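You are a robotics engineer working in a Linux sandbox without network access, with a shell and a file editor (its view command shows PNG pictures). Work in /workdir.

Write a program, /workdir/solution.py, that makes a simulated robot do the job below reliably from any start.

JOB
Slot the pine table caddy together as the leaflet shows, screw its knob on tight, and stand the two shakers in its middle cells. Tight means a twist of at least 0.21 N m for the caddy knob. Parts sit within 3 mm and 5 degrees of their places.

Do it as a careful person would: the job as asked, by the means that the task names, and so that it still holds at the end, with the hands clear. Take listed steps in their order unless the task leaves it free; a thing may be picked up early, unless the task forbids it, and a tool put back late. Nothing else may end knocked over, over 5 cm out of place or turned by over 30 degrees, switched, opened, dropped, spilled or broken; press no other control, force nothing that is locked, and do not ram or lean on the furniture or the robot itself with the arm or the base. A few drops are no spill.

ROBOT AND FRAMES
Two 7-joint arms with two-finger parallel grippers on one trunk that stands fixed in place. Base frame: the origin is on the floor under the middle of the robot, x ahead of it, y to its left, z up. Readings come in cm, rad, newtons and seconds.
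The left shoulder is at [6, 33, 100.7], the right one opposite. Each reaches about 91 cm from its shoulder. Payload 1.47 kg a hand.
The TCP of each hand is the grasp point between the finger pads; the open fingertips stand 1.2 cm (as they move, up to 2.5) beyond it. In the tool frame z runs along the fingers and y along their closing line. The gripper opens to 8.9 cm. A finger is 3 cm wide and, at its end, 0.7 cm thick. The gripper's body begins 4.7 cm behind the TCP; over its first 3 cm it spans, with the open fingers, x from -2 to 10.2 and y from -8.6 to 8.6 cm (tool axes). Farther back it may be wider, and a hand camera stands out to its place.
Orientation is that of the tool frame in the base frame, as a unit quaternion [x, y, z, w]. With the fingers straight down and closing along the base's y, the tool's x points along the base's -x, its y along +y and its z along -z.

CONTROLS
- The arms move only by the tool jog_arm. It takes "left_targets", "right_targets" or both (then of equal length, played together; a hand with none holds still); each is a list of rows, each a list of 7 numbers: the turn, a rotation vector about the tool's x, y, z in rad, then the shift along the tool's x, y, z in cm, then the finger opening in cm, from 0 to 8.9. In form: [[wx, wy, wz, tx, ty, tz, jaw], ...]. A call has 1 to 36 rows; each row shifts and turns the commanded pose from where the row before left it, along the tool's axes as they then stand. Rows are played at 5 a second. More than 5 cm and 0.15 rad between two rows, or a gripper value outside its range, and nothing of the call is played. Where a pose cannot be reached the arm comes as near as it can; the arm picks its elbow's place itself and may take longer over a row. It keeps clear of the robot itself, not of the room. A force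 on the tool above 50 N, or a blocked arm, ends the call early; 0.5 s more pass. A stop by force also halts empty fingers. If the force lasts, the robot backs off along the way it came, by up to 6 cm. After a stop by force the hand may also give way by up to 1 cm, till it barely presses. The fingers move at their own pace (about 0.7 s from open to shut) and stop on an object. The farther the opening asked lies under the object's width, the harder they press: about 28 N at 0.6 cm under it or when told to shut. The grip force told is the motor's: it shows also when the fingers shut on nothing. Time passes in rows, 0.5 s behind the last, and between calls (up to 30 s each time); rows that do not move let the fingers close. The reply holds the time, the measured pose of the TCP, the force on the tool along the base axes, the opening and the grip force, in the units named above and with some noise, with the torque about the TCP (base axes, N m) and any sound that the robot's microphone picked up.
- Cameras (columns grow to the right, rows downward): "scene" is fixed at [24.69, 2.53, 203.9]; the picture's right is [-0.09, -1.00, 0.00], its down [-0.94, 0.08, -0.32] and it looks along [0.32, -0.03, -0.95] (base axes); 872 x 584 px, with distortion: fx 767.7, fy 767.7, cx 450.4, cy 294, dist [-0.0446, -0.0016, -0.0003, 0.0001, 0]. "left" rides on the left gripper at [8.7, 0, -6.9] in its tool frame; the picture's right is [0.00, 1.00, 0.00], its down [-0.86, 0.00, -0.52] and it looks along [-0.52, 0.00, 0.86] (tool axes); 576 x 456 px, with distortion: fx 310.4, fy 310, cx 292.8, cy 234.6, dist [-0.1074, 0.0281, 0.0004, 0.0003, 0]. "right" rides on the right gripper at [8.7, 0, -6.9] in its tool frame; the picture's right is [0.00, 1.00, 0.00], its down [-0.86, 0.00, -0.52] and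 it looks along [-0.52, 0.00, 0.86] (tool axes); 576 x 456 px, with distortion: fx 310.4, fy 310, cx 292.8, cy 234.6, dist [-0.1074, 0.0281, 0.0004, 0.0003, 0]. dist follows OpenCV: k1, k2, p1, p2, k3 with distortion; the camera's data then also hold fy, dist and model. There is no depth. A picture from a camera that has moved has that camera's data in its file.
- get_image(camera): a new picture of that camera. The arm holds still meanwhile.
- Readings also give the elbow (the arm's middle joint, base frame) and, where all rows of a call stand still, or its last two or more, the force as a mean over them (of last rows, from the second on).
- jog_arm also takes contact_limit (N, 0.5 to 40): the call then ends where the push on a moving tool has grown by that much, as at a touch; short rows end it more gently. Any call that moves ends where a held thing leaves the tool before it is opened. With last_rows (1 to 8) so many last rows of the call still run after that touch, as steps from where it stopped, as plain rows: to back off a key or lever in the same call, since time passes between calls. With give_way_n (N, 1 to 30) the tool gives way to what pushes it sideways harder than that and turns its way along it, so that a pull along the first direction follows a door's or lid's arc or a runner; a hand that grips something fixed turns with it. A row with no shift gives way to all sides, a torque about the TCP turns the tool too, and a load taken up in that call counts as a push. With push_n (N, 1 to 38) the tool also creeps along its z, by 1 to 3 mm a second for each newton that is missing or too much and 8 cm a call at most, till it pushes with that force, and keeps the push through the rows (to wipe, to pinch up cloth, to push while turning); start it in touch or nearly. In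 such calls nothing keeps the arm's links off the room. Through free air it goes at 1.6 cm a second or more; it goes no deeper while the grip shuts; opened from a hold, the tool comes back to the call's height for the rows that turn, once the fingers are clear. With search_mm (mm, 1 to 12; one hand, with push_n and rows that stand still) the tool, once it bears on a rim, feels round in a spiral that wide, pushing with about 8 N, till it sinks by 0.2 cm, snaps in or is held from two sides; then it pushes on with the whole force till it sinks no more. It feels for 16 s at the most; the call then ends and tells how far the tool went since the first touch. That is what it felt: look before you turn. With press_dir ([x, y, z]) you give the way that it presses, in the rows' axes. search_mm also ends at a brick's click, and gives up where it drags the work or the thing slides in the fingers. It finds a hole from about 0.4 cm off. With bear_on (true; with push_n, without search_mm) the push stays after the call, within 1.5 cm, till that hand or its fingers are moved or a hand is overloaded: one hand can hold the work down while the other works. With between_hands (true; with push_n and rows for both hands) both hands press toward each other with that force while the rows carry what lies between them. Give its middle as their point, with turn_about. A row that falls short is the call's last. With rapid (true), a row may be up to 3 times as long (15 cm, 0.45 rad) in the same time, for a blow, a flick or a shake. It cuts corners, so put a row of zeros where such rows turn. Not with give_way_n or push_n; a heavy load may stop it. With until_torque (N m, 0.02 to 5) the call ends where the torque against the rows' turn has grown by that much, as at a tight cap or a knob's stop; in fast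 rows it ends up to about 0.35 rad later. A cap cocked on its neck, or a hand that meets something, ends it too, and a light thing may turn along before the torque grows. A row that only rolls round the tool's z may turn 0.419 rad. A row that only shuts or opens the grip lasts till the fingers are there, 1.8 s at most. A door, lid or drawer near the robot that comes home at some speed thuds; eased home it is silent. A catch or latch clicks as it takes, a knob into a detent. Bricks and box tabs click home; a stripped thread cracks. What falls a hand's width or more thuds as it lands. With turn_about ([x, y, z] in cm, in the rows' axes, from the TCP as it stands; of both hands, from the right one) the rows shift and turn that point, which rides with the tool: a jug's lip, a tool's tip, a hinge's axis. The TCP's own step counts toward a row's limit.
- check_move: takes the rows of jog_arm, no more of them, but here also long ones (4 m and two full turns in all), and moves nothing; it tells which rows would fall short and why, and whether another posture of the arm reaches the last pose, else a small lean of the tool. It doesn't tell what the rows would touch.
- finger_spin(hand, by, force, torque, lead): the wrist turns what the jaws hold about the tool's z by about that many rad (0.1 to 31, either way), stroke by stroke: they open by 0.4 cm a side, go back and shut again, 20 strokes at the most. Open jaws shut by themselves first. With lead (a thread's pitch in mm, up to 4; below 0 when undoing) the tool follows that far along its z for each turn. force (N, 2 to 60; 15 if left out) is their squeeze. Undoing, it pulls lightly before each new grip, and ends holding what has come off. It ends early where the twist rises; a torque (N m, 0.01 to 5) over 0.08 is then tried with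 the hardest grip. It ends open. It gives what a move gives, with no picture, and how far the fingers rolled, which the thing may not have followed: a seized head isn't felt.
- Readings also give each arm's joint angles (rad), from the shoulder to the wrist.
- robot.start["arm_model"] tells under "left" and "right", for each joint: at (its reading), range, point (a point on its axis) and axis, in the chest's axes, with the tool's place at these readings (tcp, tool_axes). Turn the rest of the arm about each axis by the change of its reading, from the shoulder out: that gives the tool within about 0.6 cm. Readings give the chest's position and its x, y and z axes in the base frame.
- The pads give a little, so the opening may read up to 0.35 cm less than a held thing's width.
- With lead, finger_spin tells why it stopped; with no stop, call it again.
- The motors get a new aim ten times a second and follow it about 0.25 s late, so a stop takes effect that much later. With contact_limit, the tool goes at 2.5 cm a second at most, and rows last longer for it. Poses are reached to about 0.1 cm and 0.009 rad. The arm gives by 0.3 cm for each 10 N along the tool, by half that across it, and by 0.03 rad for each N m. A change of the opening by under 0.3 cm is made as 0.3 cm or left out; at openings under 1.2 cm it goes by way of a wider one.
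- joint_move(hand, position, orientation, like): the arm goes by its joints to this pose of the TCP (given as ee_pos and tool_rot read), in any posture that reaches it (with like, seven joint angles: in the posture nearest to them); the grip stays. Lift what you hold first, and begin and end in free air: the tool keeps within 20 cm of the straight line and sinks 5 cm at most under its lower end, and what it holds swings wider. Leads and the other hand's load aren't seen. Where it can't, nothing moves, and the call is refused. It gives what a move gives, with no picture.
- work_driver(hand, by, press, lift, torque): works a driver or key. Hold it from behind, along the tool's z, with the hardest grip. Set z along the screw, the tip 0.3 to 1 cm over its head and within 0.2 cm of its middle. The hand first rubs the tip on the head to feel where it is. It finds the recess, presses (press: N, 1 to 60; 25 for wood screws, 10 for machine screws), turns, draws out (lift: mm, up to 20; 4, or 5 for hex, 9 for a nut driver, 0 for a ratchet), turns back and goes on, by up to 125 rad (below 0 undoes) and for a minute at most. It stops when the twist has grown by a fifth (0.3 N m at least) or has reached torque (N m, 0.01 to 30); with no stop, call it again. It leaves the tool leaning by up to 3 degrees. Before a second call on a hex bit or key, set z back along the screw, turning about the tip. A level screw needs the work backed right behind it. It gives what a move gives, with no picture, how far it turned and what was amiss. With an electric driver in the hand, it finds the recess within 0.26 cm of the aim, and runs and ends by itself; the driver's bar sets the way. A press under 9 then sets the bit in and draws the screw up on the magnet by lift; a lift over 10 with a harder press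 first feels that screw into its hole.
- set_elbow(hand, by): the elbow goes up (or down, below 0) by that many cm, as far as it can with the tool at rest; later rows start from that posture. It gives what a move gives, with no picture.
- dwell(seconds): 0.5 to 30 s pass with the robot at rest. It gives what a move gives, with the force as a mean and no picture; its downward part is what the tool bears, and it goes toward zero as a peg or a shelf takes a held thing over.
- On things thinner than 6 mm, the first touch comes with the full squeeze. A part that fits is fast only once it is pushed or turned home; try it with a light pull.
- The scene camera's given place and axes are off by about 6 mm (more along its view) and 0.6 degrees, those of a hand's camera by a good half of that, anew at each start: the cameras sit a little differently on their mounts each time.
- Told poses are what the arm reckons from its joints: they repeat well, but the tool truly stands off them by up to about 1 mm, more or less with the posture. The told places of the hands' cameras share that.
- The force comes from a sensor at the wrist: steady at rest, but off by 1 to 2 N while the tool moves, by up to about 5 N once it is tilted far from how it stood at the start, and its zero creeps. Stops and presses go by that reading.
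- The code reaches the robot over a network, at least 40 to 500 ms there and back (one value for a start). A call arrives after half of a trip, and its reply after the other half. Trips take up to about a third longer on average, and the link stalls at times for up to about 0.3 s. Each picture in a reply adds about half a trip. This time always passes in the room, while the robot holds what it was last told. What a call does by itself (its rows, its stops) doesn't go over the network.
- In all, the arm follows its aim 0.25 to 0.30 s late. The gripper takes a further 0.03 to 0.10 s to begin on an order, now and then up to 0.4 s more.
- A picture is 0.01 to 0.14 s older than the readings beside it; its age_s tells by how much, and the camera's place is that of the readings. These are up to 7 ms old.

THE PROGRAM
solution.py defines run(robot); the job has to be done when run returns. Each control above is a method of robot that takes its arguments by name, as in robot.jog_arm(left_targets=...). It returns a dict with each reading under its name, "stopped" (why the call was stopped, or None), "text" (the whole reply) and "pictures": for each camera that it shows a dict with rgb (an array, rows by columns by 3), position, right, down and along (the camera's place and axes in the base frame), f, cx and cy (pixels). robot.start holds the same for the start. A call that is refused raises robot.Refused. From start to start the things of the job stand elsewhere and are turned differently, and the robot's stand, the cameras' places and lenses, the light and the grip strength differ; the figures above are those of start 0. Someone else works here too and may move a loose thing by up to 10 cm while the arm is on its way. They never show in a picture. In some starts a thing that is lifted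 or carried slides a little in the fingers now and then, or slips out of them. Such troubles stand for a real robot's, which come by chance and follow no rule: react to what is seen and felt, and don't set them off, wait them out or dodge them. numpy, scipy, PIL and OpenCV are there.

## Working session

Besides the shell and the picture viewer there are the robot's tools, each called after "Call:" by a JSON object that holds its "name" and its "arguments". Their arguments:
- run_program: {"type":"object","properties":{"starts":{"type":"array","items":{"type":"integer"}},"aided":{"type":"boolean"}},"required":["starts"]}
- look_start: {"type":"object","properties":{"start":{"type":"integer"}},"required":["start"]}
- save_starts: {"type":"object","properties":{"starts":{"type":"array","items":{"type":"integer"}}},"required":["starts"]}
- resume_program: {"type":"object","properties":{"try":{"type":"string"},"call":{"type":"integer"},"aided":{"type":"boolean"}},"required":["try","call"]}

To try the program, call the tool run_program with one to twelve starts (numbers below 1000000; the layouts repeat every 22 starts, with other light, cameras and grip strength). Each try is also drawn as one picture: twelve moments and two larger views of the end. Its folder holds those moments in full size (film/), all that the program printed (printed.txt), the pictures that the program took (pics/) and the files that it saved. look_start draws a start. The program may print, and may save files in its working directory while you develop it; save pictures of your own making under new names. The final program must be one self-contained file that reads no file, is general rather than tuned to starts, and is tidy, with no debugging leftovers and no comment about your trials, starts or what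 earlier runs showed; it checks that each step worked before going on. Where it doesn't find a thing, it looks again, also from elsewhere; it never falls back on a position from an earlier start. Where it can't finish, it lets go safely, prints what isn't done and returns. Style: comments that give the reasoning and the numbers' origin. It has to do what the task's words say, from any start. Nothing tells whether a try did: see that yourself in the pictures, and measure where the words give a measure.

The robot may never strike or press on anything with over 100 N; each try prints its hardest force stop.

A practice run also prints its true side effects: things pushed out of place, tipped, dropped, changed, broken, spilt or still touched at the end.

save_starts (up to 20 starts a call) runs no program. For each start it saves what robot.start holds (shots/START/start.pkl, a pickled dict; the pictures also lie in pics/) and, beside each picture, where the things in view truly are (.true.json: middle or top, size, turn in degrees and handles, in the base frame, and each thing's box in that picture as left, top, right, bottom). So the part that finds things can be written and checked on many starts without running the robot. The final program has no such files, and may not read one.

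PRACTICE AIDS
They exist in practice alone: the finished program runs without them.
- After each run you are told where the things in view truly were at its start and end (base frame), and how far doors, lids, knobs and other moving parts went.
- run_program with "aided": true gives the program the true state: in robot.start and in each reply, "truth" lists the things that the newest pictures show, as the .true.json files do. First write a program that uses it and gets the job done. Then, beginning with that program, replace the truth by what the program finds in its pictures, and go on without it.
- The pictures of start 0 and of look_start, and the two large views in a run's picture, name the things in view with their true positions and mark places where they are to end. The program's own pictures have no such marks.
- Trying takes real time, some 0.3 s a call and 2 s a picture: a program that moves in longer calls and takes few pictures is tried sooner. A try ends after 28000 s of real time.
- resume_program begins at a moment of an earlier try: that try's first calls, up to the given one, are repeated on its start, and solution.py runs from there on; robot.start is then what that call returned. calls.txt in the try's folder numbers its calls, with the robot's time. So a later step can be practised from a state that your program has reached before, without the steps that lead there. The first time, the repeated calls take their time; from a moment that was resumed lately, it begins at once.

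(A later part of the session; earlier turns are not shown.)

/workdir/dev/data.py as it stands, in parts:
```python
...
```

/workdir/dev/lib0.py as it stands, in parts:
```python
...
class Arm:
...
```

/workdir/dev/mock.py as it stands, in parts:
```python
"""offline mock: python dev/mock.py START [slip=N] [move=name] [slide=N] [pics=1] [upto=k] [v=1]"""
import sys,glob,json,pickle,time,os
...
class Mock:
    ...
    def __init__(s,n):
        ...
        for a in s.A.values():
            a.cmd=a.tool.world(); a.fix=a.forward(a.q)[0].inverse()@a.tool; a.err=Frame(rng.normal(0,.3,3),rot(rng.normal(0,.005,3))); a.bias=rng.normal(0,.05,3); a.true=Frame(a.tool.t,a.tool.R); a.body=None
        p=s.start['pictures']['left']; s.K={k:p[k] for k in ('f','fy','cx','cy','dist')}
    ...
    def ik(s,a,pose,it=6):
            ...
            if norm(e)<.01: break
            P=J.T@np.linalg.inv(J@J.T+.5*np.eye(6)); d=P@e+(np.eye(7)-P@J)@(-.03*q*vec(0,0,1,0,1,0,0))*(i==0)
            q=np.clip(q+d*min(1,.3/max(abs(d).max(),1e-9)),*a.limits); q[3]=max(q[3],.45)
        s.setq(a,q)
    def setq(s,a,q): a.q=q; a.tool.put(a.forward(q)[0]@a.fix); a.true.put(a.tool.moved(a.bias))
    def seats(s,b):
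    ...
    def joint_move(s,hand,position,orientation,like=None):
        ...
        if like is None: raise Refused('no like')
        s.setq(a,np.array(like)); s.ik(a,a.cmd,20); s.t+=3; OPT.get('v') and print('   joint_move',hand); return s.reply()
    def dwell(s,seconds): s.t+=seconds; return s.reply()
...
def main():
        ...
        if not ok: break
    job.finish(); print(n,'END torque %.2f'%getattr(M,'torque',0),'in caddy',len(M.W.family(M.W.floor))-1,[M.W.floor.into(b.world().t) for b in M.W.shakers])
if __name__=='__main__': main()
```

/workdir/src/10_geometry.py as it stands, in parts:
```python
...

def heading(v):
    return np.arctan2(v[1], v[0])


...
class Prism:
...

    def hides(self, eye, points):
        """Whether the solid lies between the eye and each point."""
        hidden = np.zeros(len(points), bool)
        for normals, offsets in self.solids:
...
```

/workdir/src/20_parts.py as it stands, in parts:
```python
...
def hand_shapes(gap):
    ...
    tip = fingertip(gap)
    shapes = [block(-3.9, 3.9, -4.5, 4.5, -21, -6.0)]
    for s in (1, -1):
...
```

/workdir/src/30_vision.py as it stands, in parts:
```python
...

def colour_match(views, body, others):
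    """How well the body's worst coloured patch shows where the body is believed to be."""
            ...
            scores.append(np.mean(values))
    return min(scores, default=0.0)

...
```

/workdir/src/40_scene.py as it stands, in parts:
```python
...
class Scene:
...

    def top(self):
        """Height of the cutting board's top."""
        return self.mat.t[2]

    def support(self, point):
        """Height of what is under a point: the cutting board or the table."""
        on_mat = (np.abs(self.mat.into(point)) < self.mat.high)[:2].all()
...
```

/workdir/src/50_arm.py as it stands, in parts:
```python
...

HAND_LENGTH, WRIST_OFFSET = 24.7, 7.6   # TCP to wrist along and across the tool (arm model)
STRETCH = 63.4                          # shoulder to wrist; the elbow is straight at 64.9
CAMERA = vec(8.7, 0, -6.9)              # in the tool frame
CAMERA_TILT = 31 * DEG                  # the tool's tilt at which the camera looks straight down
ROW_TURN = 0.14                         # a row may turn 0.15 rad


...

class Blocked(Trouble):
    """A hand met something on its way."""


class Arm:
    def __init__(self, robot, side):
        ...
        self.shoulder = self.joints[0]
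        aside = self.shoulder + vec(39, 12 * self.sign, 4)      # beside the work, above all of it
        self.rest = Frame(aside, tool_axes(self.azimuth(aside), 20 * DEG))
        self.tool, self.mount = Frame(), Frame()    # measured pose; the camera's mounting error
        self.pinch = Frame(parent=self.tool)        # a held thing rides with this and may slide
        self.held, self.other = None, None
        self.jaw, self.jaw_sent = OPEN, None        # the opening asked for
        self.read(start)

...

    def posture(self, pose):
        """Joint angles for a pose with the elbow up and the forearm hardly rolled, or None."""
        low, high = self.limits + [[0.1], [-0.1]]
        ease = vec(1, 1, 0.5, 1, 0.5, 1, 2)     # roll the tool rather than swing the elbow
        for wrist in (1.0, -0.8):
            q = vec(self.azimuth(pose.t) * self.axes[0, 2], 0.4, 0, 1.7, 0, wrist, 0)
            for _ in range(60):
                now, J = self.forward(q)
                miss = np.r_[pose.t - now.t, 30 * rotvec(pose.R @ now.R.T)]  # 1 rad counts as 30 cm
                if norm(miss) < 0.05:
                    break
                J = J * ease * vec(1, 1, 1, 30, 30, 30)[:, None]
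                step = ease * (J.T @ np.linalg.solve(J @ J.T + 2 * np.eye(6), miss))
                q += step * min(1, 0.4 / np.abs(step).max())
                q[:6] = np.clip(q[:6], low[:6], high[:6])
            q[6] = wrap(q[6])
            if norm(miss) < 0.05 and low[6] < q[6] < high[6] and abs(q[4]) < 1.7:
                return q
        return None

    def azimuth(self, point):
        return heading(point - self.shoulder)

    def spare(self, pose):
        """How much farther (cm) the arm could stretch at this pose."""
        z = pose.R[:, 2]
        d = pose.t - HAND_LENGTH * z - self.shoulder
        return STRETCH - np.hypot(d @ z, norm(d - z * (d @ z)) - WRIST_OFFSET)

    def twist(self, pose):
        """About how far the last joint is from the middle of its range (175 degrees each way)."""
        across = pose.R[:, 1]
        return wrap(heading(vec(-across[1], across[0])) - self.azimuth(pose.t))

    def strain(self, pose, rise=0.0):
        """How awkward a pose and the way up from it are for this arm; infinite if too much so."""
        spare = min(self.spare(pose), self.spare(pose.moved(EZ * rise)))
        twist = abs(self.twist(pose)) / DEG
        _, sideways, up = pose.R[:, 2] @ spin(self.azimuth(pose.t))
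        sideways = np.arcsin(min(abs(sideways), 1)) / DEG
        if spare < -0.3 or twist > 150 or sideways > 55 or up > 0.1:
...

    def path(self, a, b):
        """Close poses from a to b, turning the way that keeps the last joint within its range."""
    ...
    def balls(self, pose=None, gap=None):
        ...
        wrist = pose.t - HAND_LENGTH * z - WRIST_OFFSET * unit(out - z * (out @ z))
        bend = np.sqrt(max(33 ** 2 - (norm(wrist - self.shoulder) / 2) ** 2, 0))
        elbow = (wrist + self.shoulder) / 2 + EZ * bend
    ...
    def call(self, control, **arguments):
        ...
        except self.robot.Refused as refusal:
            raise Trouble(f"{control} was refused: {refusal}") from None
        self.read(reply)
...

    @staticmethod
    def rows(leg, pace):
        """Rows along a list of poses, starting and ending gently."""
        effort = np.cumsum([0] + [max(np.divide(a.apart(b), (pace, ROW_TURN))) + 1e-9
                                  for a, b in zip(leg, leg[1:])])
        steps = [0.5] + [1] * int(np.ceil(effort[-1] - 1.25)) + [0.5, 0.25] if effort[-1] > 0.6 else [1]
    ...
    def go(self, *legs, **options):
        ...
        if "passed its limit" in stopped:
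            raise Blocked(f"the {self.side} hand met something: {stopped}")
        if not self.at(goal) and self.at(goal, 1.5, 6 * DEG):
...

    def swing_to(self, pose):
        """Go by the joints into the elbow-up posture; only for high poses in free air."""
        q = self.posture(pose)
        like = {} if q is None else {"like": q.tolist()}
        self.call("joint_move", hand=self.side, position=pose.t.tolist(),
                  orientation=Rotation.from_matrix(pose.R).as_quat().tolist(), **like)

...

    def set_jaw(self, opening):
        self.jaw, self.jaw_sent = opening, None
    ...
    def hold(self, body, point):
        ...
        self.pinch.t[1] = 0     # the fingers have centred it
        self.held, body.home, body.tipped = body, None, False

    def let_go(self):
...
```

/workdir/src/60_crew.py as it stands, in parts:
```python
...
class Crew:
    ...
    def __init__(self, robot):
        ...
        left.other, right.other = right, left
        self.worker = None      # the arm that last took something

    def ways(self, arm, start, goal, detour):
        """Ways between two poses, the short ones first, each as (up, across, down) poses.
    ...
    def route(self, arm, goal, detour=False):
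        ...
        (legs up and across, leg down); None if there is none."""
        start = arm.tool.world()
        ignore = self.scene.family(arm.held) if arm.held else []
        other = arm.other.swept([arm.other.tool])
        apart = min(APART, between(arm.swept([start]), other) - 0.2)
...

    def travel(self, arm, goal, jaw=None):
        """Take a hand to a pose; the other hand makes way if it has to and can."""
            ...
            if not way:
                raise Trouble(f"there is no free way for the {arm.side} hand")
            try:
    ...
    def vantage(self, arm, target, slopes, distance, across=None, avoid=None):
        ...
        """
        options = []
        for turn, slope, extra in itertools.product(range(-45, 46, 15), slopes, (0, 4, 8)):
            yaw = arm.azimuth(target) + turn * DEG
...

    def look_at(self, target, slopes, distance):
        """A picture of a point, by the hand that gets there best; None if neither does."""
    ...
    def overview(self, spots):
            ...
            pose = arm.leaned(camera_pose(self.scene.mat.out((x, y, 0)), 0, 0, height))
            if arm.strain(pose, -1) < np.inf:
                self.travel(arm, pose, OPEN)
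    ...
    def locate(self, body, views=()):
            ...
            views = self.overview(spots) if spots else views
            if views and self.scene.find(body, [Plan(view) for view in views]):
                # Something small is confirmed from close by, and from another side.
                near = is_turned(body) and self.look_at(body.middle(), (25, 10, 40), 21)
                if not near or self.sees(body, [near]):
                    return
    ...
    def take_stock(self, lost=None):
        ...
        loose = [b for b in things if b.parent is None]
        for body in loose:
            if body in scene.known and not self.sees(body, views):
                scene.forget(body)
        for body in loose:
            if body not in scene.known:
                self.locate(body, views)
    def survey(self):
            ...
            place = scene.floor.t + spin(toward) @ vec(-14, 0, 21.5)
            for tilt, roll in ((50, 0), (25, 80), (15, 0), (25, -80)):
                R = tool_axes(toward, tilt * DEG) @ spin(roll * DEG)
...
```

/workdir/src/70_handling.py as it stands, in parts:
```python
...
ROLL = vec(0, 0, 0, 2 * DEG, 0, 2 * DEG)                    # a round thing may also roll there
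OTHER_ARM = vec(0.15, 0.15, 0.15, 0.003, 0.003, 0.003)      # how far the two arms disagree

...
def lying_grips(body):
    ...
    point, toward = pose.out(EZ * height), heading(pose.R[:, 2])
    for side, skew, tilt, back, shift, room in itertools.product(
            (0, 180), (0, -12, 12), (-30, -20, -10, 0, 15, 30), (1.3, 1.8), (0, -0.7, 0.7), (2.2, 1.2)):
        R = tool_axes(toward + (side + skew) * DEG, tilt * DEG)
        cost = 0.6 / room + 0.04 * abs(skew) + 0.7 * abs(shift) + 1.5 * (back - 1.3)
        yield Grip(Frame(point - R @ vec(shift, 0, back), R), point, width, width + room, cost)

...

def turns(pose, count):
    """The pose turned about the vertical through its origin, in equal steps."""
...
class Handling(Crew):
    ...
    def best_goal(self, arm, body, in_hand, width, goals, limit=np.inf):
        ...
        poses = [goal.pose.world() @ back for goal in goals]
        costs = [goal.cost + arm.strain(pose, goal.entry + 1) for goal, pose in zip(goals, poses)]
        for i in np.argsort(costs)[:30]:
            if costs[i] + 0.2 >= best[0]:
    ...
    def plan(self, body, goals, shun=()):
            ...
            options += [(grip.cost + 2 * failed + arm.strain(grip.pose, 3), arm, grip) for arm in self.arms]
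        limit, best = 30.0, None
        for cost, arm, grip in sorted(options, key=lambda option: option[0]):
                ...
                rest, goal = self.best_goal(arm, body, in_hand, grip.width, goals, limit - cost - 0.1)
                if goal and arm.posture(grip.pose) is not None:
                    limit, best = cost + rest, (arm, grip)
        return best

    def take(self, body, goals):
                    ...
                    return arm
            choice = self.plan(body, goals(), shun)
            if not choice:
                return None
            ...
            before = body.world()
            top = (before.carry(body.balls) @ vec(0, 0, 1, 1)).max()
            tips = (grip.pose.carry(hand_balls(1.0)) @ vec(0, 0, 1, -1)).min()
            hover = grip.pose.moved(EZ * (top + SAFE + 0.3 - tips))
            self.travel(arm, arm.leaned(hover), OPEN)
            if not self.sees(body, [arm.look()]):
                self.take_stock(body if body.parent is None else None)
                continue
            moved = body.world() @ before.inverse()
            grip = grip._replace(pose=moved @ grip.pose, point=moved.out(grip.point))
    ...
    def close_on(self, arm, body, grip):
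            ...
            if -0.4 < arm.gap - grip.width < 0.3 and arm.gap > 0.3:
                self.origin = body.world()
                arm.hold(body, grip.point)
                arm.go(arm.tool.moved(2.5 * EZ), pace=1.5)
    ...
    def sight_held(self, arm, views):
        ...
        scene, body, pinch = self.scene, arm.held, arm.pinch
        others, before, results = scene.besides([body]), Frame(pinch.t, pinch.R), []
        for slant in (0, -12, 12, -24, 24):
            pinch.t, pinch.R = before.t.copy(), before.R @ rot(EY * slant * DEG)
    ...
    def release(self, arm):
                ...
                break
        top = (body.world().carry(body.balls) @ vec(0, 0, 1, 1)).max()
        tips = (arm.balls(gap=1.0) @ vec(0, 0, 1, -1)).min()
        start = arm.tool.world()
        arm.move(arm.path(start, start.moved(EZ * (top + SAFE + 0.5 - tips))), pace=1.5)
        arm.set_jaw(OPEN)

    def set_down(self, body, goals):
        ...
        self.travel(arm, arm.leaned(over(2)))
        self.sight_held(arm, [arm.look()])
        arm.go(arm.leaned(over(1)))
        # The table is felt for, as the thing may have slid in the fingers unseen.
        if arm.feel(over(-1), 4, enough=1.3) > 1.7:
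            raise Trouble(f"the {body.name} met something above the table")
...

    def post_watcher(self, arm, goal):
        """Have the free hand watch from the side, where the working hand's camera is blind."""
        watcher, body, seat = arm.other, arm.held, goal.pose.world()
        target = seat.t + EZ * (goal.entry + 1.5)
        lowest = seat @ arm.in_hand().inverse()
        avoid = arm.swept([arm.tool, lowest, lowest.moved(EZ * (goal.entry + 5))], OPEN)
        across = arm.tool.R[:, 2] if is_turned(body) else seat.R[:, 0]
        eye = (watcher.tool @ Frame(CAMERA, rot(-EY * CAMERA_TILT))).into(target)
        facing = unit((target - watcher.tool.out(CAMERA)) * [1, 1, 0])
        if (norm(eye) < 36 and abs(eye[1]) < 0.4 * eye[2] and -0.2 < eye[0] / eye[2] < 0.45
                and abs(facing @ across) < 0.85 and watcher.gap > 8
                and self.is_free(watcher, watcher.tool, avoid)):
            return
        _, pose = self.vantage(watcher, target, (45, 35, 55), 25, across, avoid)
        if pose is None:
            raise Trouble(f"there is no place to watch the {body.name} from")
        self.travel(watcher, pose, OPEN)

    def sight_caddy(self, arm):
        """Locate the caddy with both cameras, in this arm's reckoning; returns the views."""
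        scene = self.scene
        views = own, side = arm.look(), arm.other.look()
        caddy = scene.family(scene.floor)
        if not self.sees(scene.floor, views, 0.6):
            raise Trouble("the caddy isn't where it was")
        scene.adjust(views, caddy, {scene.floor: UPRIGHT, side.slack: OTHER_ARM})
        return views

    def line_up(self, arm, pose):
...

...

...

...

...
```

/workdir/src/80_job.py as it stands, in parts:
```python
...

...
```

```bash
cd /workdir
python - <<'E'
p='src/50_arm.py'; s=open(p).read()
s=s.replace('''HAND_LENGTH, WRIST_OFFSET = 24.7, 7.6   # TCP to wrist along and across the tool (arm model)
STRETCH = 63.4                          # shoulder to wrist; the elbow is straight at 64.9
''','''# From the arm model: TCP to wrist along and across the tool; the two long links, and how far
# each is kinked from the axis that it rolls about.
HAND_LENGTH, WRIST_OFFSET = 24.7, 7.6
UPPER_ARM, FOREARM, KINKS = 29.77, 35.12, vec(10.2, 12.7) * DEG
STRETCH = UPPER_ARM + FOREARM - 1.5     # the elbow is never made quite straight
''')
a=s.index('    def posture(self, pose):'); b=s.index('    def path(self, a, b):')
s=s[:a]+'''    def posture(self, pose):
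        """Joint angles for a pose (or a stack of poses) with the elbow straight up. The wrist is
        bent down or sideways if that takes at most 2 rad of forearm roll, else up."""
        down, up = self._posture(pose, 1), self._posture(pose, -1)
        return np.where(np.abs(down[..., 4:5]) < 2, down, up)

    def _posture(self, pose, bend):
        x, z = pose.R[..., 0], pose.R[..., 2]
        flange = pose.t - HAND_LENGTH * z - self.shoulder
        offset = across(unit(flange * [1, 1, 0]) + EZ, z)
        for _ in range(5):      # the wrist's place and the forearm's direction depend on each other
            wrist = flange - WRIST_OFFSET * offset
            cosine = (dot(wrist, wrist) - UPPER_ARM ** 2 - FOREARM ** 2) / (2 * UPPER_ARM * FOREARM)
            elbow = np.arccos(np.clip(cosine, -1, 1))
            lift = (np.arccos(unit(wrist)[..., 2]) - KINKS[0]
                    - np.arctan2(FOREARM * np.sin(elbow), UPPER_ARM + FOREARM * np.cos(elbow)))
            elbow += KINKS.sum()
            ahead, pitch = unit(wrist * [1, 1, 0]), (lift + elbow)[..., None]
            forearm = np.sin(pitch) * ahead + np.cos(pitch) * EZ
            offset = unit(offset + 2 * bend * across(forearm, z))
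        under = np.cos(pitch) * ahead - np.sin(pitch) * EZ
        return np.stack([-heading(ahead), lift, 0 * lift, elbow,
                         angle_about(forearm, under, bend * across(z, forearm)),
                         bend * np.arccos(np.clip(dot(forearm, z), -1, 1)),
                         angle_about(z, offset, x)], -1)

    def follow(self, q, poses):
        """The joint angles after a path, or None if it comes near a joint's limit or a straight
        wrist, where the arm would wind itself up. The arm moves its joints as little as it can."""
        weights = vec(1, 1, 1, 30, 30, 30)      # 1 rad counts as 30 cm
        low, high = self.limits + [[0.12], [-0.12]]
        for pose in [*poses, poses[-1]]:
            now, J = self.forward(q)
            J, miss = J * weights[:, None], weights * np.r_[pose.t - now.t, rotvec(pose.R @ now.R.T)]
            q = q + J.T @ np.linalg.solve(J @ J.T + 0.3 * np.eye(6), miss)
            if abs(q[5]) < 0.15 or np.any((q < low) | (q > high)):
                return None
        return q

    def azimuth(self, point):
        return heading(point - self.shoulder)

    def spare(self, pose):
        """How much farther (cm) the arm could stretch at this pose."""
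        z = pose.R[..., 2]
        flange = pose.t - HAND_LENGTH * z - self.shoulder
        return STRETCH - norm(flange - WRIST_OFFSET * across(flange, z), axis=-1)

    def twist(self, pose):
        """How far the hand is turned from having its camera on the side away from the shoulder."""
        return wrap(heading(np.cross(EZ, pose.R[:, 1])) - self.azimuth(pose.t))

    def strain(self, poses, rise=0.0):
        """How awkward each pose and the way up from it are for this arm; infinite if too much."""
        t, R = np.array([p.t for p in poses]), np.array([p.R for p in poses])
        stack = Frame([t, t + EZ * np.reshape(rise, (-1, 1))], [R, R])
        q, spare = self.posture(stack), self.spare(stack)
        roll, bend, turn = q[..., 4], q[..., 5], q[..., 6]
        camera_up, fingers_up = R[:, 2, 0], R[:, 2, 2]
        crossing = np.maximum(10 - self.sign * t[:, 1], 0)      # into the other arm's half
        cost = (0.3 * np.maximum(3 - spare, 0) + (turn / 1.9) ** 4 + 0.3 * roll ** 2 + 1.5 * (bend < 0)
                + (0.35 / (np.abs(bend) + 0.01)) ** 3 + (1 + fingers_up) ** 2 + 0.02 * crossing)
        bad = ((spare < -0.3) | (np.abs(turn) > 2.6) | (np.abs(bend) < 0.25) | (bend < -1.4)
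               | (q[..., 3] > 2.9) | (camera_up < -0.6) | (fingers_up > 0.1))
        return np.where(bad, np.inf, cost).max(0)

'''+s[b:]
a=s.index('        z = pose.R[:, 2]\n        out = spin(self.azimuth(pose.t)) @ vec(1, 0, 1)'); b=s.index('        bend = np.sqrt(max(33')
s=s[:a]+'''        z = pose.R[:, 2]
        out = spin(self.azimuth(pose.t)) @ vec(1, 0, 1)
        wrist = pose.t - HAND_LENGTH * z - WRIST_OFFSET * across(out, z)
'''+s[b:]
a=s.index('    def swing_to(self, pose):'); b=s.index('    def set_jaw(')
s=s[:a]+'''    def swing_to(self, pose):
        """Go by the joints into the elbow-up posture; only for high poses in free air."""
        self.call("joint_move", hand=self.side, position=pose.t.tolist(), like=self.posture(pose).tolist(),
                  orientation=Rotation.from_matrix(pose.R).as_quat().tolist())

'''+s[b:]
open(p,'w').write(s)
p='src/10_geometry.py'; s=open(p).read()
s=s.replace('''def heading(v):
    return np.arctan2(v[1], v[0])
''','''def dot(a, b):
    return (a * b).sum(-1)


def across(v, axis):
    """The direction of the part of v that is square to an axis."""
    return unit(v - axis * dot(v, axis)[..., None])


def heading(v):
    return np.arctan2(v[..., 1], v[..., 0])


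def angle_about(axis, a, b):
    return np.arctan2(dot(axis, np.cross(a, b)), dot(a, b))
''')
open(p,'w').write(s)
E
grep -n "across" src/*.py | grep -v '"""' | grep -v '^src/50\|#' | cut -c1-120
cat > /tmp/r.py <<'E'
exec(open('/workdir/dev/replay.py').read()); load()
R=Rep('016_start12',0); rng=np.random.default_rng(0)
for h in ('left','right'):
  a=Arm(R,h)
  for k in range(6):
    q=vec(rng.uniform(-.7,.7),rng.uniform(0,.8),0,rng.uniform(1,2.2),rng.uniform(-1.9,1.9),rng.uniform(.3,1.3),rng.uniform(-2,2))
    if k==5: q[4]=.3; q[5]=-.8
    print(q,a.posture(a.forward(q)[0]))
E
python /tmp/r.py
```

```text
src/10_geometry.py:52:def across(v, axis):
src/30_vision.py:133:            across = np.abs(d[:, 0] * way[i, 1] - d[:, 1] * way[i, 0])
src/30_vision.py:134:            clash = ((np.abs((way[i] * way[j]).sum(1)) > 0.97) & (across > 0.6) & (across < 2.5)
src/30_vision.py:144:        across = norm(gx * n[:, None, :1] + gy * n[:, None, 1:], axis=2)
src/30_vision.py:146:        contrast = np.maximum(across - along, 0) / sample(view.light, line)
src/30_vision.py:149:        a, b, c = across[:, :-2], across[:, 1:-1], across[:, 2:]
src/60_crew.py:33:                across = [a] + [a.moved(back * inward)] * bool(back) + [b.moved(on * inward)]
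src/60_crew.py:34:                across += [goal.moved(on * inward), goal] * bool(on)
src/60_crew.py:35:                yield ([start, a] * int(height > start.t[2] + 0.05), across,
src/60_crew.py:47:            up, across, down = ([arm.path(a, b) for a, b in zip(p, p[1:])] for p in way)
src/60_crew.py:48:            if self.scene.clearance(arm.swept(sum(across, [arm.leaned(way[1][0])])), ignore) >= SAFE:
src/60_crew.py:49:                if between(arm.swept(sum(up + across + down, [])[::-2]), other) > apart:
src/60_crew.py:50:                    return up + across, down
src/60_crew.py:95:    def vantage(self, arm, target, slopes, distance, across=None, avoid=None):
src/60_crew.py:98:        across: a direction that is not to be seen end on; avoid: balls to keep away from.
src/60_crew.py:104:            end_on = 0 if across is None else abs(across @ spin(yaw) @ EX)
src/70_handling.py:214:        across = arm.tool.R[:, 2] if is_turned(body) else seat.R[:, 0]
src/70_handling.py:218:                and abs(facing @ across) < 0.85 and watcher.gap > 8
src/70_handling.py:221:        _, pose = self.vantage(watcher, target, (45, 35, 55), 25, across, avoid)
[ 0.19  0.22  0.    1.05 -1.84  1.11  1.65] [ 0.19  0.21  0.    1.05  1.84  1.11 -1.65]
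[ 0.15  0.58  0.    1.65  1.65  1.12 -1.99] [ 0.15  0.58  0.    1.65 -1.65  1.12  1.99]
[ 0.5   0.03  0.    1.88 -1.23  1.16  0.17] [ 0.5   0.03  0.    1.88  1.23  1.16 -0.16]
[-0.28  0.34  0.    1.03 -1.43  0.97  0.59] [-0.28  0.34  0.    1.04  1.43  0.97 -0.59]
[0.16 0.31 0.   2.2  1.83 0.99 0.6 ] [ 0.16  0.31  0.    2.2  -1.83  0.99 -0.6 ]
[ 0.26  0.31  0.    1.16  0.3  -0.8  -0.76] [ 0.25  0.31  0.    1.17 -0.29 -0.8   0.71]
[-0.02  0.71  0.    2.12 -0.54  0.87 -0.71] [ 0.02  0.71  0.    2.12 -0.54  0.87 -0.71]
[0.13 0.27 0.   1.47 1.48 0.53 0.49] [-0.13  0.27  0.    1.47  1.48  0.53  0.49]
[-0.58  0.67  0.    1.94 -0.99  1.18 -1.77] [ 0.58  0.66  0.    1.95 -0.99  1.18 -1.77]
[-0.23  0.12  0.    1.54  1.13  0.53 -1.79] [ 0.23  0.12  0.    1.54  1.13  0.53 -1.79]
[-0.13  0.16  0.    1.11  0.31  0.6   0.69] [0.13 0.16 0.   1.11 0.31 0.6  0.69]
[-0.42  0.75  0.    1.44  0.3  -0.8   1.71] [ 0.42  0.75  0.    1.44  0.3  -0.8   1.72]
```

```bash
cd /workdir; sed -i 's/\bacross(/square_to(/g' src/10_geometry.py src/50_arm.py; python - <<'E'
p='src/50_arm.py'; s=open(p).read()
s=s.replace('''        return np.stack([-heading(ahead), lift, 0 * lift, elbow,
                         angle_about(forearm, under, bend * square_to(z, forearm)),
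                         bend * np.arccos(np.clip(dot(forearm, z), -1, 1)),
                         angle_about(z, offset, x)], -1)
''','''        mirror = -self.sign
        return np.stack([mirror * heading(ahead), lift, 0 * lift, elbow,
                         mirror * angle_about(forearm, under, bend * square_to(z, forearm)),
                         bend * np.arccos(np.clip(dot(forearm, z), -1, 1)),
                         mirror * angle_about(z, offset, x)], -1)
''')
s=s.replace('''        aside = self.shoulder + vec(39, 12 * self.sign, 4)      # beside the work, above all of it
        self.rest = Frame(aside, tool_axes(self.azimuth(aside), 20 * DEG))
''','''        aside = self.shoulder + vec(47, 6 * self.sign, 0)       # beside the work, above all of it
        self.rest = Frame(aside, tool_axes(self.azimuth(aside), 15 * DEG))
''')
s=s.replace('''        self.held, self.other = None, None
''','''        self.held, self.other = None, None
        self.taken_at = None                        # the tool's pose when it took what it holds
''')
s=s.replace('''        self.held, body.home, body.tipped = body, None, False
''','''        self.held, self.taken_at = body, self.tool.world()
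        body.home, body.tipped = None, False
''')
s=s.replace('''    @staticmethod
    def rows(leg, pace):''','''    def rows(self, leg, pace):''')
s=s.replace('''        effort = np.cumsum([0] + [max(np.divide(a.apart(b), (pace, ROW_TURN))) + 1e-9
''','''        turn = 0.1 if self.held else 0.14       # a row may turn 0.15 rad
        effort = np.cumsum([0] + [max(np.divide(a.apart(b), (pace, turn))) + 1e-9
''')
s=s.replace('''ROW_TURN = 0.14                         # a row may turn 0.15 rad
''','')
open(p,'w').write(s)

p='src/60_crew.py'; s=open(p).read()
a=s.index('    def travel(self'); b=s.index('    def look_at(self')
s=s[:a]+'''    def free_way(self, arm, goal):
        """A route for which the other hand has made way if it had to and could."""
        way = self.route(arm, goal)
        if not way and not arm.other.busy() and goal is not arm.rest:
            self.withdraw(arm.other)
        way = way or self.route(arm, goal, True)
        if not way:
            raise Trouble(f"there is no free way for the {arm.side} hand")
        return way

    def travel(self, arm, goal, jaw=None):
        """Take a hand to a pose, in a posture from which it can go on."""
        if jaw is not None and not arm.held:
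            arm.jaw = jaw
        if arm.at(goal, 0.1, 0.5 * DEG) and arm.jaw == arm.jaw_sent:
            return
        over, down = self.free_way(arm, goal)
        # The elbow drifts with every move, so an empty hand takes the chance to set it right.
        q = arm.follow(arm.q, sum(over + down, []))
        if q is None or not arm.held and np.abs(q - arm.posture(goal)).max() > 0.8:
            if self.swing_over(arm, goal):
                over, down = self.free_way(arm, goal)
        arm.go(*over)
        if down:
            arm.go(*down)

    def swing_over(self, arm, goal):
        """Go by the joints to a pose high over the goal; says whether that could be done."""
        scene, start = self.scene, arm.tool.world()
        ignore = scene.family(arm.held) if arm.held else []
        # Such a move may sink 5 cm under its lower end, and what is held hangs farther down.
        height = max(b.top() for b in scene.besides(ignore)) + 9 + 9 * bool(arm.held)
        start, high = (arm.leaned(p.moved(EZ * max(height - p.t[2], 0))) for p in (start, goal))
        inward = spin(arm.azimuth(goal.t)) @ -EX
        ends = [high, high.moved(5 * inward), high.moved(-5 * inward), high.moved(12 * inward)]
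        for end, cost in zip(ends, arm.strain(ends)):
            q = arm.posture(end)
            poses = arm.path(arm.tool.world(), start)
            begin = arm.follow(arm.q, poses)
            begin = arm.q if begin is None else begin
            swing = arm.swept([arm.forward(begin + s * (q - begin))[0] for s in np.linspace(0.1, 1, 10)])
            if cost == np.inf or scene.clearance(swing, ignore) < SAFE:
                continue
            swing = np.vstack([swing, arm.swept(poses)])
            if between(swing, arm.other.swept([arm.other.tool])) < APART + 1.5:
                if arm.other.busy() or goal is arm.rest:
                    continue
                self.withdraw(arm.other)
            if not arm.at(start, 1, 5 * DEG):
                arm.move(poses)
            try:
                arm.swing_to(end)
                return True
            except Refusal:
                continue
        return False

    def withdraw(self, arm):
        """Send a hand out of the way; with a load, over where that came from, so that it would
        fall on the table if it slipped."""
        if arm.held:
            low = (arm.load(arm.taken_at) @ vec(0, 0, 1, -1)).min()
            self.travel(arm, arm.leaned(arm.taken_at.moved(EZ * (self.scene.top() + 12 - low))))
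        else:
            self.travel(arm, arm.rest, OPEN)

    # -- looking

    def vantage(self, arm, target, slopes, distance, avoid=None, merit=lambda eye: 0):
        """The best pose to see a point from, as (cost, pose).

        avoid: balls to keep away from; merit: how good a place is for the camera.
        """
        choices = list(itertools.product(range(-75, 76, 15), slopes, (0, 4, 8), (7, 18)))
        poses = [camera_pose(target, arm.azimuth(target) + turn * DEG, slope * DEG, distance + extra, up * DEG)
                 for turn, slope, extra, up in choices]
        costs = arm.strain(poses) + [0.1 * extra + 0.03 * (abs(slope - slopes[0]) + up)
                                     for _, slope, extra, up in choices]
        best = np.inf, None
        for i in np.argsort(costs):
            if costs[i] >= best[0]:
                break
            cost = costs[i] + 8 * (1 - merit(poses[i].out(CAMERA)))
            if cost < best[0] and self.is_free(arm, poses[i], avoid):
                best = cost, poses[i]
        return best

    def is_free(self, arm, pose, avoid=None):
        balls = arm.balls(pose, OPEN)
        return (self.scene.clearance(balls) > SAFE + 0.3
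                and (avoid is None or between(balls, avoid) > APART + 0.5))

    def look(self, arm):
        """A picture. Loose things that should show in it and don't are noted as doubtful."""
        scene, view = self.scene, arm.look()
        for body in (*scene.shakers, scene.knob):
            if body in scene.known and not body.parent and colour_match([view], body, scene.known, 1) < 0.15:
                self.doubtful.add(body)
        return view

'''+s[b:]
s=s.replace("merit=lambda eye: 0)","merit=lambda eye: 1)").replace("merit: how good a place is for the camera.","merit: how good a place is for the camera, from 0 to 1.")
s=s.replace('''        self.worker = None      # the arm that last took something
''','''        self.worker = None      # the arm that last took something
        self.doubtful = set()   # things that someone may have moved
''')
s=s.replace("if arm.strain(pose, -1) < np.inf:","if arm.strain([pose], -1) < np.inf:")
s=s.replace('''            if views and self.scene.find(body, [Plan(view) for view in views]):
                # Something small is confirmed from close by, and from another side.
                near = is_turned(body) and self.look_at(body.middle(), (25, 10, 40), 21)
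''','''            score = self.scene.find(body, [Plan(view) for view in views]) if views else 0
            if score:
                # What shows poorly is confirmed from close by, and from another side.
                near = score < 1.8 * SHOWN and self.look_at(body.middle(), (15, 0, 30), 21)
''')
s=s.replace('''        for body in loose:
            if body not in scene.known:
                self.locate(body, views)
''','''        for body in loose:
            if body not in scene.known:
                self.locate(body, views)
        self.doubtful.clear()
''')
s=s.replace("for tilt, roll in ((50, 0), (25, 80), (15, 0), (25, -80)):","for tilt, roll in ((20, 80), (10, 0), (20, -80)):")
s=s.replace('''            for tilt, roll in ((20, 80), (10, 0), (20, -80)):
                R = tool_axes(toward, tilt * DEG) @ spin(roll * DEG)
                self.travel(arm, arm.leaned(Frame(place + 3 * EZ * bool(roll), R)), OPEN)
                views.append(arm.look())
''','''            poses = [Frame(place + 3 * EZ * bool(roll), tool_axes(toward, tilt * DEG) @ spin(roll * DEG))
                     for tilt, roll in ((22, 80), (12, 0), (22, -80))]
            _, aslant = self.vantage(arm, scene.floor.t, (30, 25, 35), 30)
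            for pose in poses + [aslant] * bool(aslant):
                self.travel(arm, arm.leaned(pose), OPEN)
                views.append(arm.look())
''')
open(p,'w').write(s)

p='src/50_arm.py'; s=open(p).read()
s=s.replace('''class Blocked(Trouble):
    """A hand met something on its way."""
''','''class Refusal(Trouble):
    """The robot didn't take an order."""
''').replace('raise Trouble(f"{control} was refused','raise Refusal(f"{control} was refused').replace('raise Blocked(','raise Trouble(')
s=s.replace('''    def set_jaw(self''','''    def busy(self):
        return self.held or self.jaw == 0

    def set_jaw(self''')
open(p,'w').write(s)

p='src/10_geometry.py'; s=open(p).read()
s=s.replace('''    def hides(self, eye, points):
        pose = self.world()
''','''    def top(self):
        return (self.world().carry(self.balls) @ vec(0, 0, 1, 1)).max()

    def hides(self, eye, points):
        pose = self.world()
''')
open(p,'w').write(s)

p='src/30_vision.py'; s=open(p).read()
s=s.replace('def colour_match(views, body, others):','def colour_match(views, body, others, unseen=0.0):').replace('return min(scores, default=0.0)','return min(scores, default=unseen)')
open(p,'w').write(s)

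p='src/20_parts.py'; s=open(p).read()
s=s.replace("shapes = [block(-3.9, 3.9, -4.5, 4.5, -21, -6.0)]","shapes = [block(-3.9, 3.9, -5.2, 5.2, -27, -6.0)]")
open(p,'w').write(s)

p='src/70_handling.py'; s=open(p).read()
s=s.replace("OTHER_ARM = vec(0.15, 0.15, 0.15, 0.003, 0.003, 0.003)      #","OTHER_ARM = vec(0.25, 0.25, 0.25, 0.004, 0.004, 0.004)      #")
s=s.replace('''    for side, skew, tilt, back, shift, room in itertools.product(
            (0, 180), (0, -12, 12), (-30, -20, -10, 0, 15, 30), (1.3, 1.8), (0, -0.7, 0.7), (2.2, 1.2)):
        R = tool_axes(toward + (side + skew) * DEG, tilt * DEG)
        cost = 0.6 / room + 0.04 * abs(skew) + 0.7 * abs(shift) + 1.5 * (back - 1.3)
''','''    for side, (skew, bank), tilt, back, shift, room in itertools.product(
            (0, 180), ((0, 0), (-12, 0), (12, 0), (0, -14), (0, 14)), (-30, -20, -10, 0, 15, 30),
            (1.3, 1.8), (0, -0.7, 0.7), (2.2, 1.2)):
        # Banking lifts one finger over the cutting board's rim.
        R = rot(pose.R[:, 2] * bank * DEG) @ tool_axes(toward + (side + skew) * DEG, tilt * DEG)
        cost = 0.6 / room + 0.06 * abs(skew + bank) + 0.7 * abs(shift) + 1.5 * (back - 1.3)
''')
s=s.replace('''        costs = [goal.cost + arm.strain(pose, goal.entry + 1) for goal, pose in zip(goals, poses)]
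''','''        costs = arm.strain(poses, [goal.entry + 1 for goal in goals]) + [goal.cost for goal in goals]
''')
a=s.index('        options = []\n        for grip in grips(body):'); b=s.index('        limit, best = 30.0')
s=s[:a]+'''        choices, options = list(grips(body)), []
        failed = [sum(np.all(np.less(g.pose.apart(p), (2, 8 * DEG))) for p in shun) for g in choices]
        for arm in self.arms:
            strains = arm.strain([grip.pose for grip in choices], 3)
            options += [(g.cost + 2 * f + s, arm, g) for g, f, s in zip(choices, failed, strains)]
'''+s[b:]
s=s.replace('''                if goal and arm.posture(grip.pose) is not None:
                    limit, best = cost + rest, (arm, grip)
''','''                if goal:
                    # If the arm can't follow the way there, it has to swing the load high up.
                    way = arm.path(grip.pose, goal.pose.world().moved(EZ * goal.entry) @ in_hand.inverse())
                    cost += rest + 3 * (arm.follow(arm.posture(grip.pose), way) is None)
                    if cost < limit:
                        limit, best = cost, (arm, grip)
''')
s=s.replace('''            choice = self.plan(body, goals(), shun)
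''','''            if self.doubtful:
                self.take_stock()
            choice = self.plan(body, goals(), shun)
''')
s=s.replace('''            top = (before.carry(body.balls) @ vec(0, 0, 1, 1)).max()
            tips = (grip.pose.carry(hand_balls(1.0)) @ vec(0, 0, 1, -1)).min()
            hover = grip.pose.moved(EZ * (top + SAFE + 0.3 - tips))
            self.travel(arm, arm.leaned(hover), OPEN)
            if not self.sees(body, [arm.look()]):
                self.take_stock(body if body.parent is None else None)
                continue
''','''            self.travel(arm, arm.leaned(over_top(grip.pose, body)), OPEN)
            if not self.sees(body, [self.look(arm)]):
                self.take_stock(body if body.parent is None else None)
                continue
            self.doubtful.discard(body)
''')
s=s.replace('''def turns(pose, count):''','''def over_top(pose, body):
    """The tool's pose raised till the fingertips can pass over the body."""
    tips = (pose.carry(hand_balls(1.0)) @ vec(0, 0, 1, -1)).min()
    return pose.moved(EZ * (body.top() + SAFE + 0.4 - tips))


def turns(pose, count):''')
s=s.replace("                self.origin = body.world()\n","")
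s=s.replace('''        others, before, results = scene.besides([body]), Frame(pinch.t, pinch.R), []
''','''        others, results = scene.besides([body]), []
        if body is scene.floor:     # it hangs level, but turns about its round post
            for _ in range(2):
                sweep(views, [body], others, body, {2: (0.6, 0.15), 5: (8 * DEG, 0.5 * DEG)}, 30)
            scene.adjust(views, [body], {body: vec(0.15, 0.15, 0.3, DEG, DEG, 5 * DEG)})
            return scene.scores[body][0]
        before = Frame(pinch.t, pinch.R)
''')
s=s.replace('''        top = (body.world().carry(body.balls) @ vec(0, 0, 1, 1)).max()
        tips = (arm.balls(gap=1.0) @ vec(0, 0, 1, -1)).min()
        start = arm.tool.world()
        arm.move(arm.path(start, start.moved(EZ * (top + SAFE + 0.5 - tips))), pace=1.5)
''','''        start = arm.tool.world()
        arm.move(arm.path(start, over_top(start, body)), pace=1.5)
''')
s=s.replace('''        self.sight_held(arm, [arm.look()])
        arm.go(arm.leaned(over(1)))
''','''        self.sight_held(arm, [self.look(arm)])
        arm.go(arm.leaned(over(1.7)))
''')
s=s.replace("if arm.feel(over(-1), 4, enough=1.3) > 1.7:","if arm.feel(over(-1), 4, 0.4, 1.3) > 1.8:")
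a=s.index('    def post_watcher('); b=s.index('    def fit_in(')
s=s[:a]+'''    def post_watcher(self, arm, goal):
        """Have the free hand watch from the side, where the working hand's camera is blind."""
        watcher, body, seat = arm.other, arm.held, goal.pose.world()
        target = seat.t + EZ * (goal.entry + 1)
        lowest = seat @ arm.in_hand().inverse()
        avoid = arm.swept([arm.tool, lowest, lowest.moved(EZ * (goal.entry + 5))], OPEN)
        hand = Body("hand", hand_shapes(round(arm.gap, 1)), lowest.t + EZ * (goal.entry + 0.5), lowest.R)
        foot = seat.out(body.balls[np.argsort(body.balls[:, 2])[:len(body.balls) // 3], :3] * [1, 1, 0.5])
        # The own camera looks along a board; for a round thing, toward the hand's far side.
        blind = unit((target - hand.out(CAMERA)) * [1, 1, 0]) if is_turned(body) else seat.R[:, 0]

        def merit(eye):
            end_on = abs(unit((target - eye) * [1, 1, 0]) @ blind)
            return 1 - 0.5 * hand.hides(eye, foot + EZ * (goal.entry + 0.5)).mean() - max(end_on - 0.7, 0)

        cost, pose = self.vantage(watcher, target, (45, 35, 55), 25, avoid, merit)
        # A hand that already has a good view stays where it is.
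        camera = watcher.tool @ Frame(CAMERA, rot(-EY * CAMERA_TILT))
        up, aside, ahead = camera.into(target)
        if (ahead < 35 and abs(aside) < 0.4 * ahead and -0.2 < up / ahead < 0.45 and watcher.jaw == OPEN
                and merit(camera.t) > 0.8 and self.is_free(watcher, watcher.tool, avoid)):
            return
        if pose is None:
            raise Trouble(f"there is no place to watch the {body.name} from")
        self.travel(watcher, pose, OPEN)

    def sight_caddy(self, arm):
        """Locate the caddy with both cameras, in this arm's reckoning; returns the views."""
        scene = self.scene
        views = own, side = self.look(arm), self.look(arm.other)
        caddy = scene.family(scene.floor)
        if not self.sees(scene.floor, [own], 0.7) and not self.sees(scene.floor, views):
            raise Trouble("the caddy isn't where it was")
        sweep([side], caddy, scene.known, side.slack, {0: (0.8, 0.1), 1: (0.8, 0.1), 2: (0.4, 0.4)}, 20)
        scene.adjust(views, caddy, {scene.floor: UPRIGHT, side.slack: OTHER_ARM})
        return views

    def line_up(self, arm, pose):
        """Look and correct till the held thing hangs at a pose given in the floor's axes."""
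        scene, body = self.scene, arm.held

        def miss():
            ends = np.array([body.low, body.high]) * [1, 0, 1]
            return np.abs((body.world().out(ends) - pose.world().out(ends)) * [1, 1, 0.3]).max()

        for _ in range(4):
            views = self.sight_caddy(arm)
            if self.sight_held(arm, views) < 0.8 * SHOWN:
                raise Trouble(f"the {body.name} doesn't show in the fingers")
            scene.adjust(views, [*scene.family(scene.floor), body], {
                scene.floor: UPRIGHT, views[1].slack: OTHER_ARM, arm.pinch: SLIDE + ROLL * is_turned(body)})
            near = miss() < 0.2 and arm.at(pose.world() @ arm.in_hand().inverse(), 0.5)
            for _ in range(2 if near else 1):
                if miss() > 0.05:       # the joints have 0.75 mm of play each way
                    arm.go(arm.leaned(pose.world() @ arm.in_hand().inverse()), pace=1.5)
            if near:
                return

'''+s[b:]
s=s.replace('''            options.append((arm.strain(tool, 3) + 0.03 * tilt''','''            options.append((arm.strain([tool], 3)[0] + 0.03 * tilt''')
a=s.index('    def offset(self'); b=s.index('    def press(self')
s=s[:a]+'''    def offset(self, body, seat, views):
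        """Measure how far a part is off its seat: (sideways, in height, slant), or None."""
        scene, turned = self.scene, is_turned(body)
        body.home = None
        others = scene.besides([body])
        sweep(views, [body], others, body, {0: (0.5, 0.1), 1: (0.5, 0.1), 2: (1.2, 0.1)}, 24)
        free = vec(0.2, 0.2, 0.4, 3 * DEG, 3 * DEG, 0 if turned else DEG)
        scene.adjust(views, [body], {body: free})
        if scene.judge([body], views) < 0.8 * SHOWN:
            return None
        ends = [body.pivot + s * EX * body.high * (not turned) for s in (-1, 1)]
        shift = body.out(ends) - seat.out(ends)
        return norm(shift[:, :2], axis=1).max(), shift[:, 2].max(), angle_between(body.R[:, 2], seat.R[:, 2])

    def verify(self, arm, body, seat):
        """Check in pictures that a part sits in its place, pressing it home if it stands proud."""
        for _ in range(3):
            offset = self.offset(body, seat, self.sight_caddy(arm))
            if offset is None:
                body.put(body.world())
                self.take_stock(body)
                raise Trouble(f"the {body.name} isn't in its place")
            # 3 mm and 5 degrees are allowed. A board that is down is held nearer than that by
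            # its joints, so for boards the height decides.
            if np.all(np.less(offset, (0.27, 0.27, 4.5 * DEG) if is_turned(body) else (0.45, 0.2, 7 * DEG))):
                body.home, body.play = Frame(seat.t, seat.R), JOINT_PLAY * (3 if is_turned(body) else 1)
                return
            if is_turned(body) or not self.press(arm, body):
                break
        raise Trouble(f"the {body.name} sits {max(offset[:2]):.1f} cm off its place")

'''+s[b:]
s=s.replace("if not self.sees(body, [arm.look()]):\n            self.take_stock(body)\n        return True","if not self.sees(body, [self.look(arm)]):\n            self.take_stock(body)\n        self.doubtful.discard(body)\n        return True")
open(p,'w').write(s)

p='src/80_job.py'; s=open(p).read()
s=s.replace("        self.origin = None      # where the held thing was taken from\n","")
s=s.replace("arm.other.strain(grip.pose, 4) +","arm.other.strain([grip.pose], 4)[0] +")
s=s.replace("if len(run) > 8 and arm.other.posture(grip.pose) is not None:","if len(run) > 8:")
s=s.replace("pose = self.origin @ arm.in_hand().inverse()","pose = arm.taken_at")
s=s.replace("itertools.product((-1, 1), (55, 70))","itertools.product((-1, 1), (45, 55, 70))")
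open(p,'w').write(s)

p='dev/mock.py'; s=open(p).read()
s=s.replace("d=P@e+(np.eye(7)-P@J)@(-.03*q*vec(0,0,1,0,1,0,0))*(i==0)","d=P@e").replace("a.true.put(a.tool.moved(a.bias))","a.true.put(a.tool.moved(a.bias+a.B@np.sin(q)))").replace("a.bias=rng.normal(0,.05,3);","a.bias=rng.normal(0,.03,3); a.B=rng.normal(0,.04,(3,7));")
s=s.replace("        s.setq(a,np.array(like));","""        q0=a.q.copy(); p0=a.tool.t.copy()
        for u in np.linspace(0,1,15):
            s.setq(a,q0+u*(like-q0)); c=s.contact(a); c and s.warn('HIT jm',c); d=between(*[x.swept([x.tool]) for x in s.A.values()]); d<.5 and s.warn('ARMS jm',d)
            v=a.tool.t-p0; w=unit(a.cmd.t-p0); dev=norm(v-w*np.clip(v@w,0,norm(a.cmd.t-p0)))
            if dev>20 or a.tool.t[2]<min(p0[2],a.cmd.t[2])-5: s.warn('JM path',(dev,a.tool.t))
        s.jm=getattr(s,'jm',0)+1
        s.setq(a,np.array(like));""").replace("'in caddy',","'t %.0f jm %d'%(M.t,M.jm),'in caddy',")
open(p,'w').write(s)
E
timeout 550 python dev/mock.py 12 v=1 > /tmp/m12.txt 2>&1; grep -v 'touch\|seated' /tmp/m12.txt | cut -c1-120
```

```text
   joint_move left
   joint_move right
   travel 4 right [ 53.   -39.01 100.7 ] twist 0 tilt 15 None
   travel 5 left [60.98 13.75 99.25] twist -79 tilt 22 None
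   travel 7 left [60.98 13.75 96.25] twist 0 tilt 12 None
   travel 9 left [60.98 13.75 99.25] twist 79 tilt 22 None
   travel 11 left [67.56 22.9  91.14] twist -55 tilt 38 None
   travel 13 left [ 53.    38.99 100.7 ] twist 0 tilt 15 None
   travel 14 right [62.28  1.77 99.25] twist -79 tilt 22 None
   travel 16 right [62.28  1.77 96.25] twist 0 tilt 12 None
   travel 18 right [62.28  1.77 99.25] twist 79 tilt 22 None
   travel 20 right [70.68 -5.75 91.14] twist 54 tilt 38 None
12 find the parts OK t 46 calls 22 pics 10 cpu 13 
   travel 22 left [ 53.    38.99 100.7 ] twist 0 tilt 15 None
   travel 22 right [59.67 -1.41 89.79] twist -0 tilt 0 None
   travel 28 right [ 56.94 -11.97  86.64] twist 8 tilt 0 salt shaker
   set down salt shaker [ 56.97 -12.06  74.66] drop -0.04 lean 0.3
   travel 36 right [ 53.   -39.01 100.7 ] twist 0 tilt 15 None
   travel 37 left [73.82  9.03 89.55] twist 4 tilt 10 None
   travel 43 left [61.42  8.56 84.12] twist 9 tilt 10 caddy floor
   set down caddy floor [61.56  8.57 74.65] drop -0.05 lean 0.0
12 lay the caddy floor ready OK t 93 calls 50 pics 16 cpu 17 [61.58  8.52 74.8 ]
   travel 50 left [69.01 35.   85.43] twist -2 tilt 10 None
   travel 56 left [68.38  8.51 83.4 ] twist -69 tilt 10 side rail
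   travel 58 right [54.78  3.92 84.28] twist -18 tilt 69 None
   joint_move right
12 slot in side rail 1 OK t 126 calls 70 pics 23 cpu 19 
   travel 70 left [69.06 28.94 85.48] twist 4 tilt 10 None
   travel 77 left [54.87  8.63 83.33] twist -64 tilt 10 side rail
   travel 77 right [ 53.   -39.01 100.7 ] twist 0 tilt 15 None
   joint_move right
   travel 82 right [43.94 -0.68 84.21] twist 0 tilt 69 None
12 slot in side rail 2 OK t 168 calls 93 pics 30 cpu 22 
   travel 93 left [ 53.    38.99 100.7 ] twist 0 tilt 15 None
   travel 94 right [74.44 -8.4  85.92] twist -20 tilt 20 None
   joint_move right
   travel 102 right [61.68 18.81 88.32] twist -43 tilt 20 cross board
   travel 104 left [57.61 33.28 91.12] twist -75 tilt 48 None
12 slot in cross board 1 OK t 209 calls 115 pics 37 cpu 24 
   travel 115 right [ 71.87 -13.54  85.77] twist -17 tilt 10 None
   travel 122 right [58.89 12.04 88.24] twist -40 tilt 10 cross board
   travel 124 left [62.89 26.99 91.04] twist -90 tilt 48 None
12 slot in cross board 2 OK t 241 calls 135 pics 44 cpu 27 
   travel 135 right [ 71.89 -18.74  85.77] twist -12 tilt 10 None
   travel 142 right [58.92  5.22 88.24] twist -36 tilt 10 cross board
   travel 143 left [50.68 14.75 88.72] twist -19 tilt 69 None
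   !! call 144 JM path (np.float64(8.681053767846086), array([63.7 , 32.71, 91.36]))
   joint_move left
12 slot in cross board 3 OK t 276 calls 156 pics 51 cpu 31 
   travel 156 right [ 74.4  -23.95  85.77] twist -8 tilt 10 None
   travel 163 right [61.42 -1.59 88.25] twist -30 tilt 10 cross board
12 slot in cross board 4 OK t 305 calls 175 pics 58 cpu 34 
   travel 175 right [ 53.   -39.01 100.7 ] twist 0 tilt 15 None
   travel 176 left [69.07 40.94 87.09] twist -7 tilt 10 None
   joint_move left
   travel 184 left [61.46  8.61 93.56] twist -66 tilt 10 middle rail
   travel 185 right [49.98 -0.01 92.84] twist 0 tilt 69 None
   joint_move right
12 slot in the middle rail OK t 350 calls 198 pics 65 cpu 40 
   travel 198 left [ 53.    38.99 100.7 ] twist 0 tilt 15 None
   travel 199 right [ 55.15 -21.56  82.5 ] twist 105 tilt 30 None
   !! call 200 JM path (np.float64(5.896572837258541), array([52.82,  0.25, 89.25]))
   joint_move right
   travel 207 right [62.05  7.2  92.96] twist 69 tilt 56 knob
   travel 208 left [48.52 14.38 92.91] twist 0 tilt 69 None
   joint_move left
12 put the knob on the post OK t 392 calls 221 pics 72 cpu 45 
   travel 221 left [ 53.    38.99 100.7 ] twist 0 tilt 15 None
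   joint_move left
   travel 224 right [51.49 18.77 87.47] twist -49 tilt 45 None
   !! call 225 JM path (np.float64(5.492819141581873), array([55.14,  8.33, 95.45]))
   joint_move right
   travel 231 left [61.31  8.6  94.99] twist 130 tilt 0 None
12 screw the knob tight OK t 512 calls 282 pics 76 cpu 49 
   travel 282 right [ 53.   -39.01 100.7 ] twist 0 tilt 15 None
stand shaker 1 in its cell: there is no free way for the right hand
   travel 282 left [ 56.09  28.02 107.34] twist 6 tilt 31 None
   travel 284 right [ 56.03 -12.98 107.34] twist -22 tilt 31 None
   travel 286 right [ 53.   -39.01 100.7 ] twist 0 tilt 15 None
   travel 287 left [ 56.79 -11.91  90.02] twist -19 tilt 8 None
   travel 293 left [66.65  8.58 95.42] twist 12 tilt 8 salt shaker
   travel 295 right [66.39 -6.42 93.73] twist 71 tilt 48 None
12 stand shaker 1 in its cell OK t 560 calls 308 pics 85 cpu 62 
   travel 308 left [ 53.    38.99 100.7 ] twist 0 tilt 15 None
   travel 309 right [ 65.3  -30.32  89.06] twist -18 tilt 8 None
   joint_move right
   travel 317 right [56.04  8.53 95.49] twist -35 tilt 8 pepper shaker
   travel 318 left [47.06 17.8  91.49] twist -20 tilt 69 None
   joint_move left
12 stand shaker 2 in its cell OK t 606 calls 333 pics 92 cpu 67 
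   travel 333 left [ 53.    38.99 100.7 ] twist 0 tilt 15 None
   joint_move left
   travel 336 right [ 53.   -39.01 100.7 ] twist 0 tilt 15 None
12 END torque 0.32 t 617 jm 15 in caddy 10 [array([-0.02,  3.53,  1.4 ]), array([ 0.01, -3.54,  1.4 ])]
```

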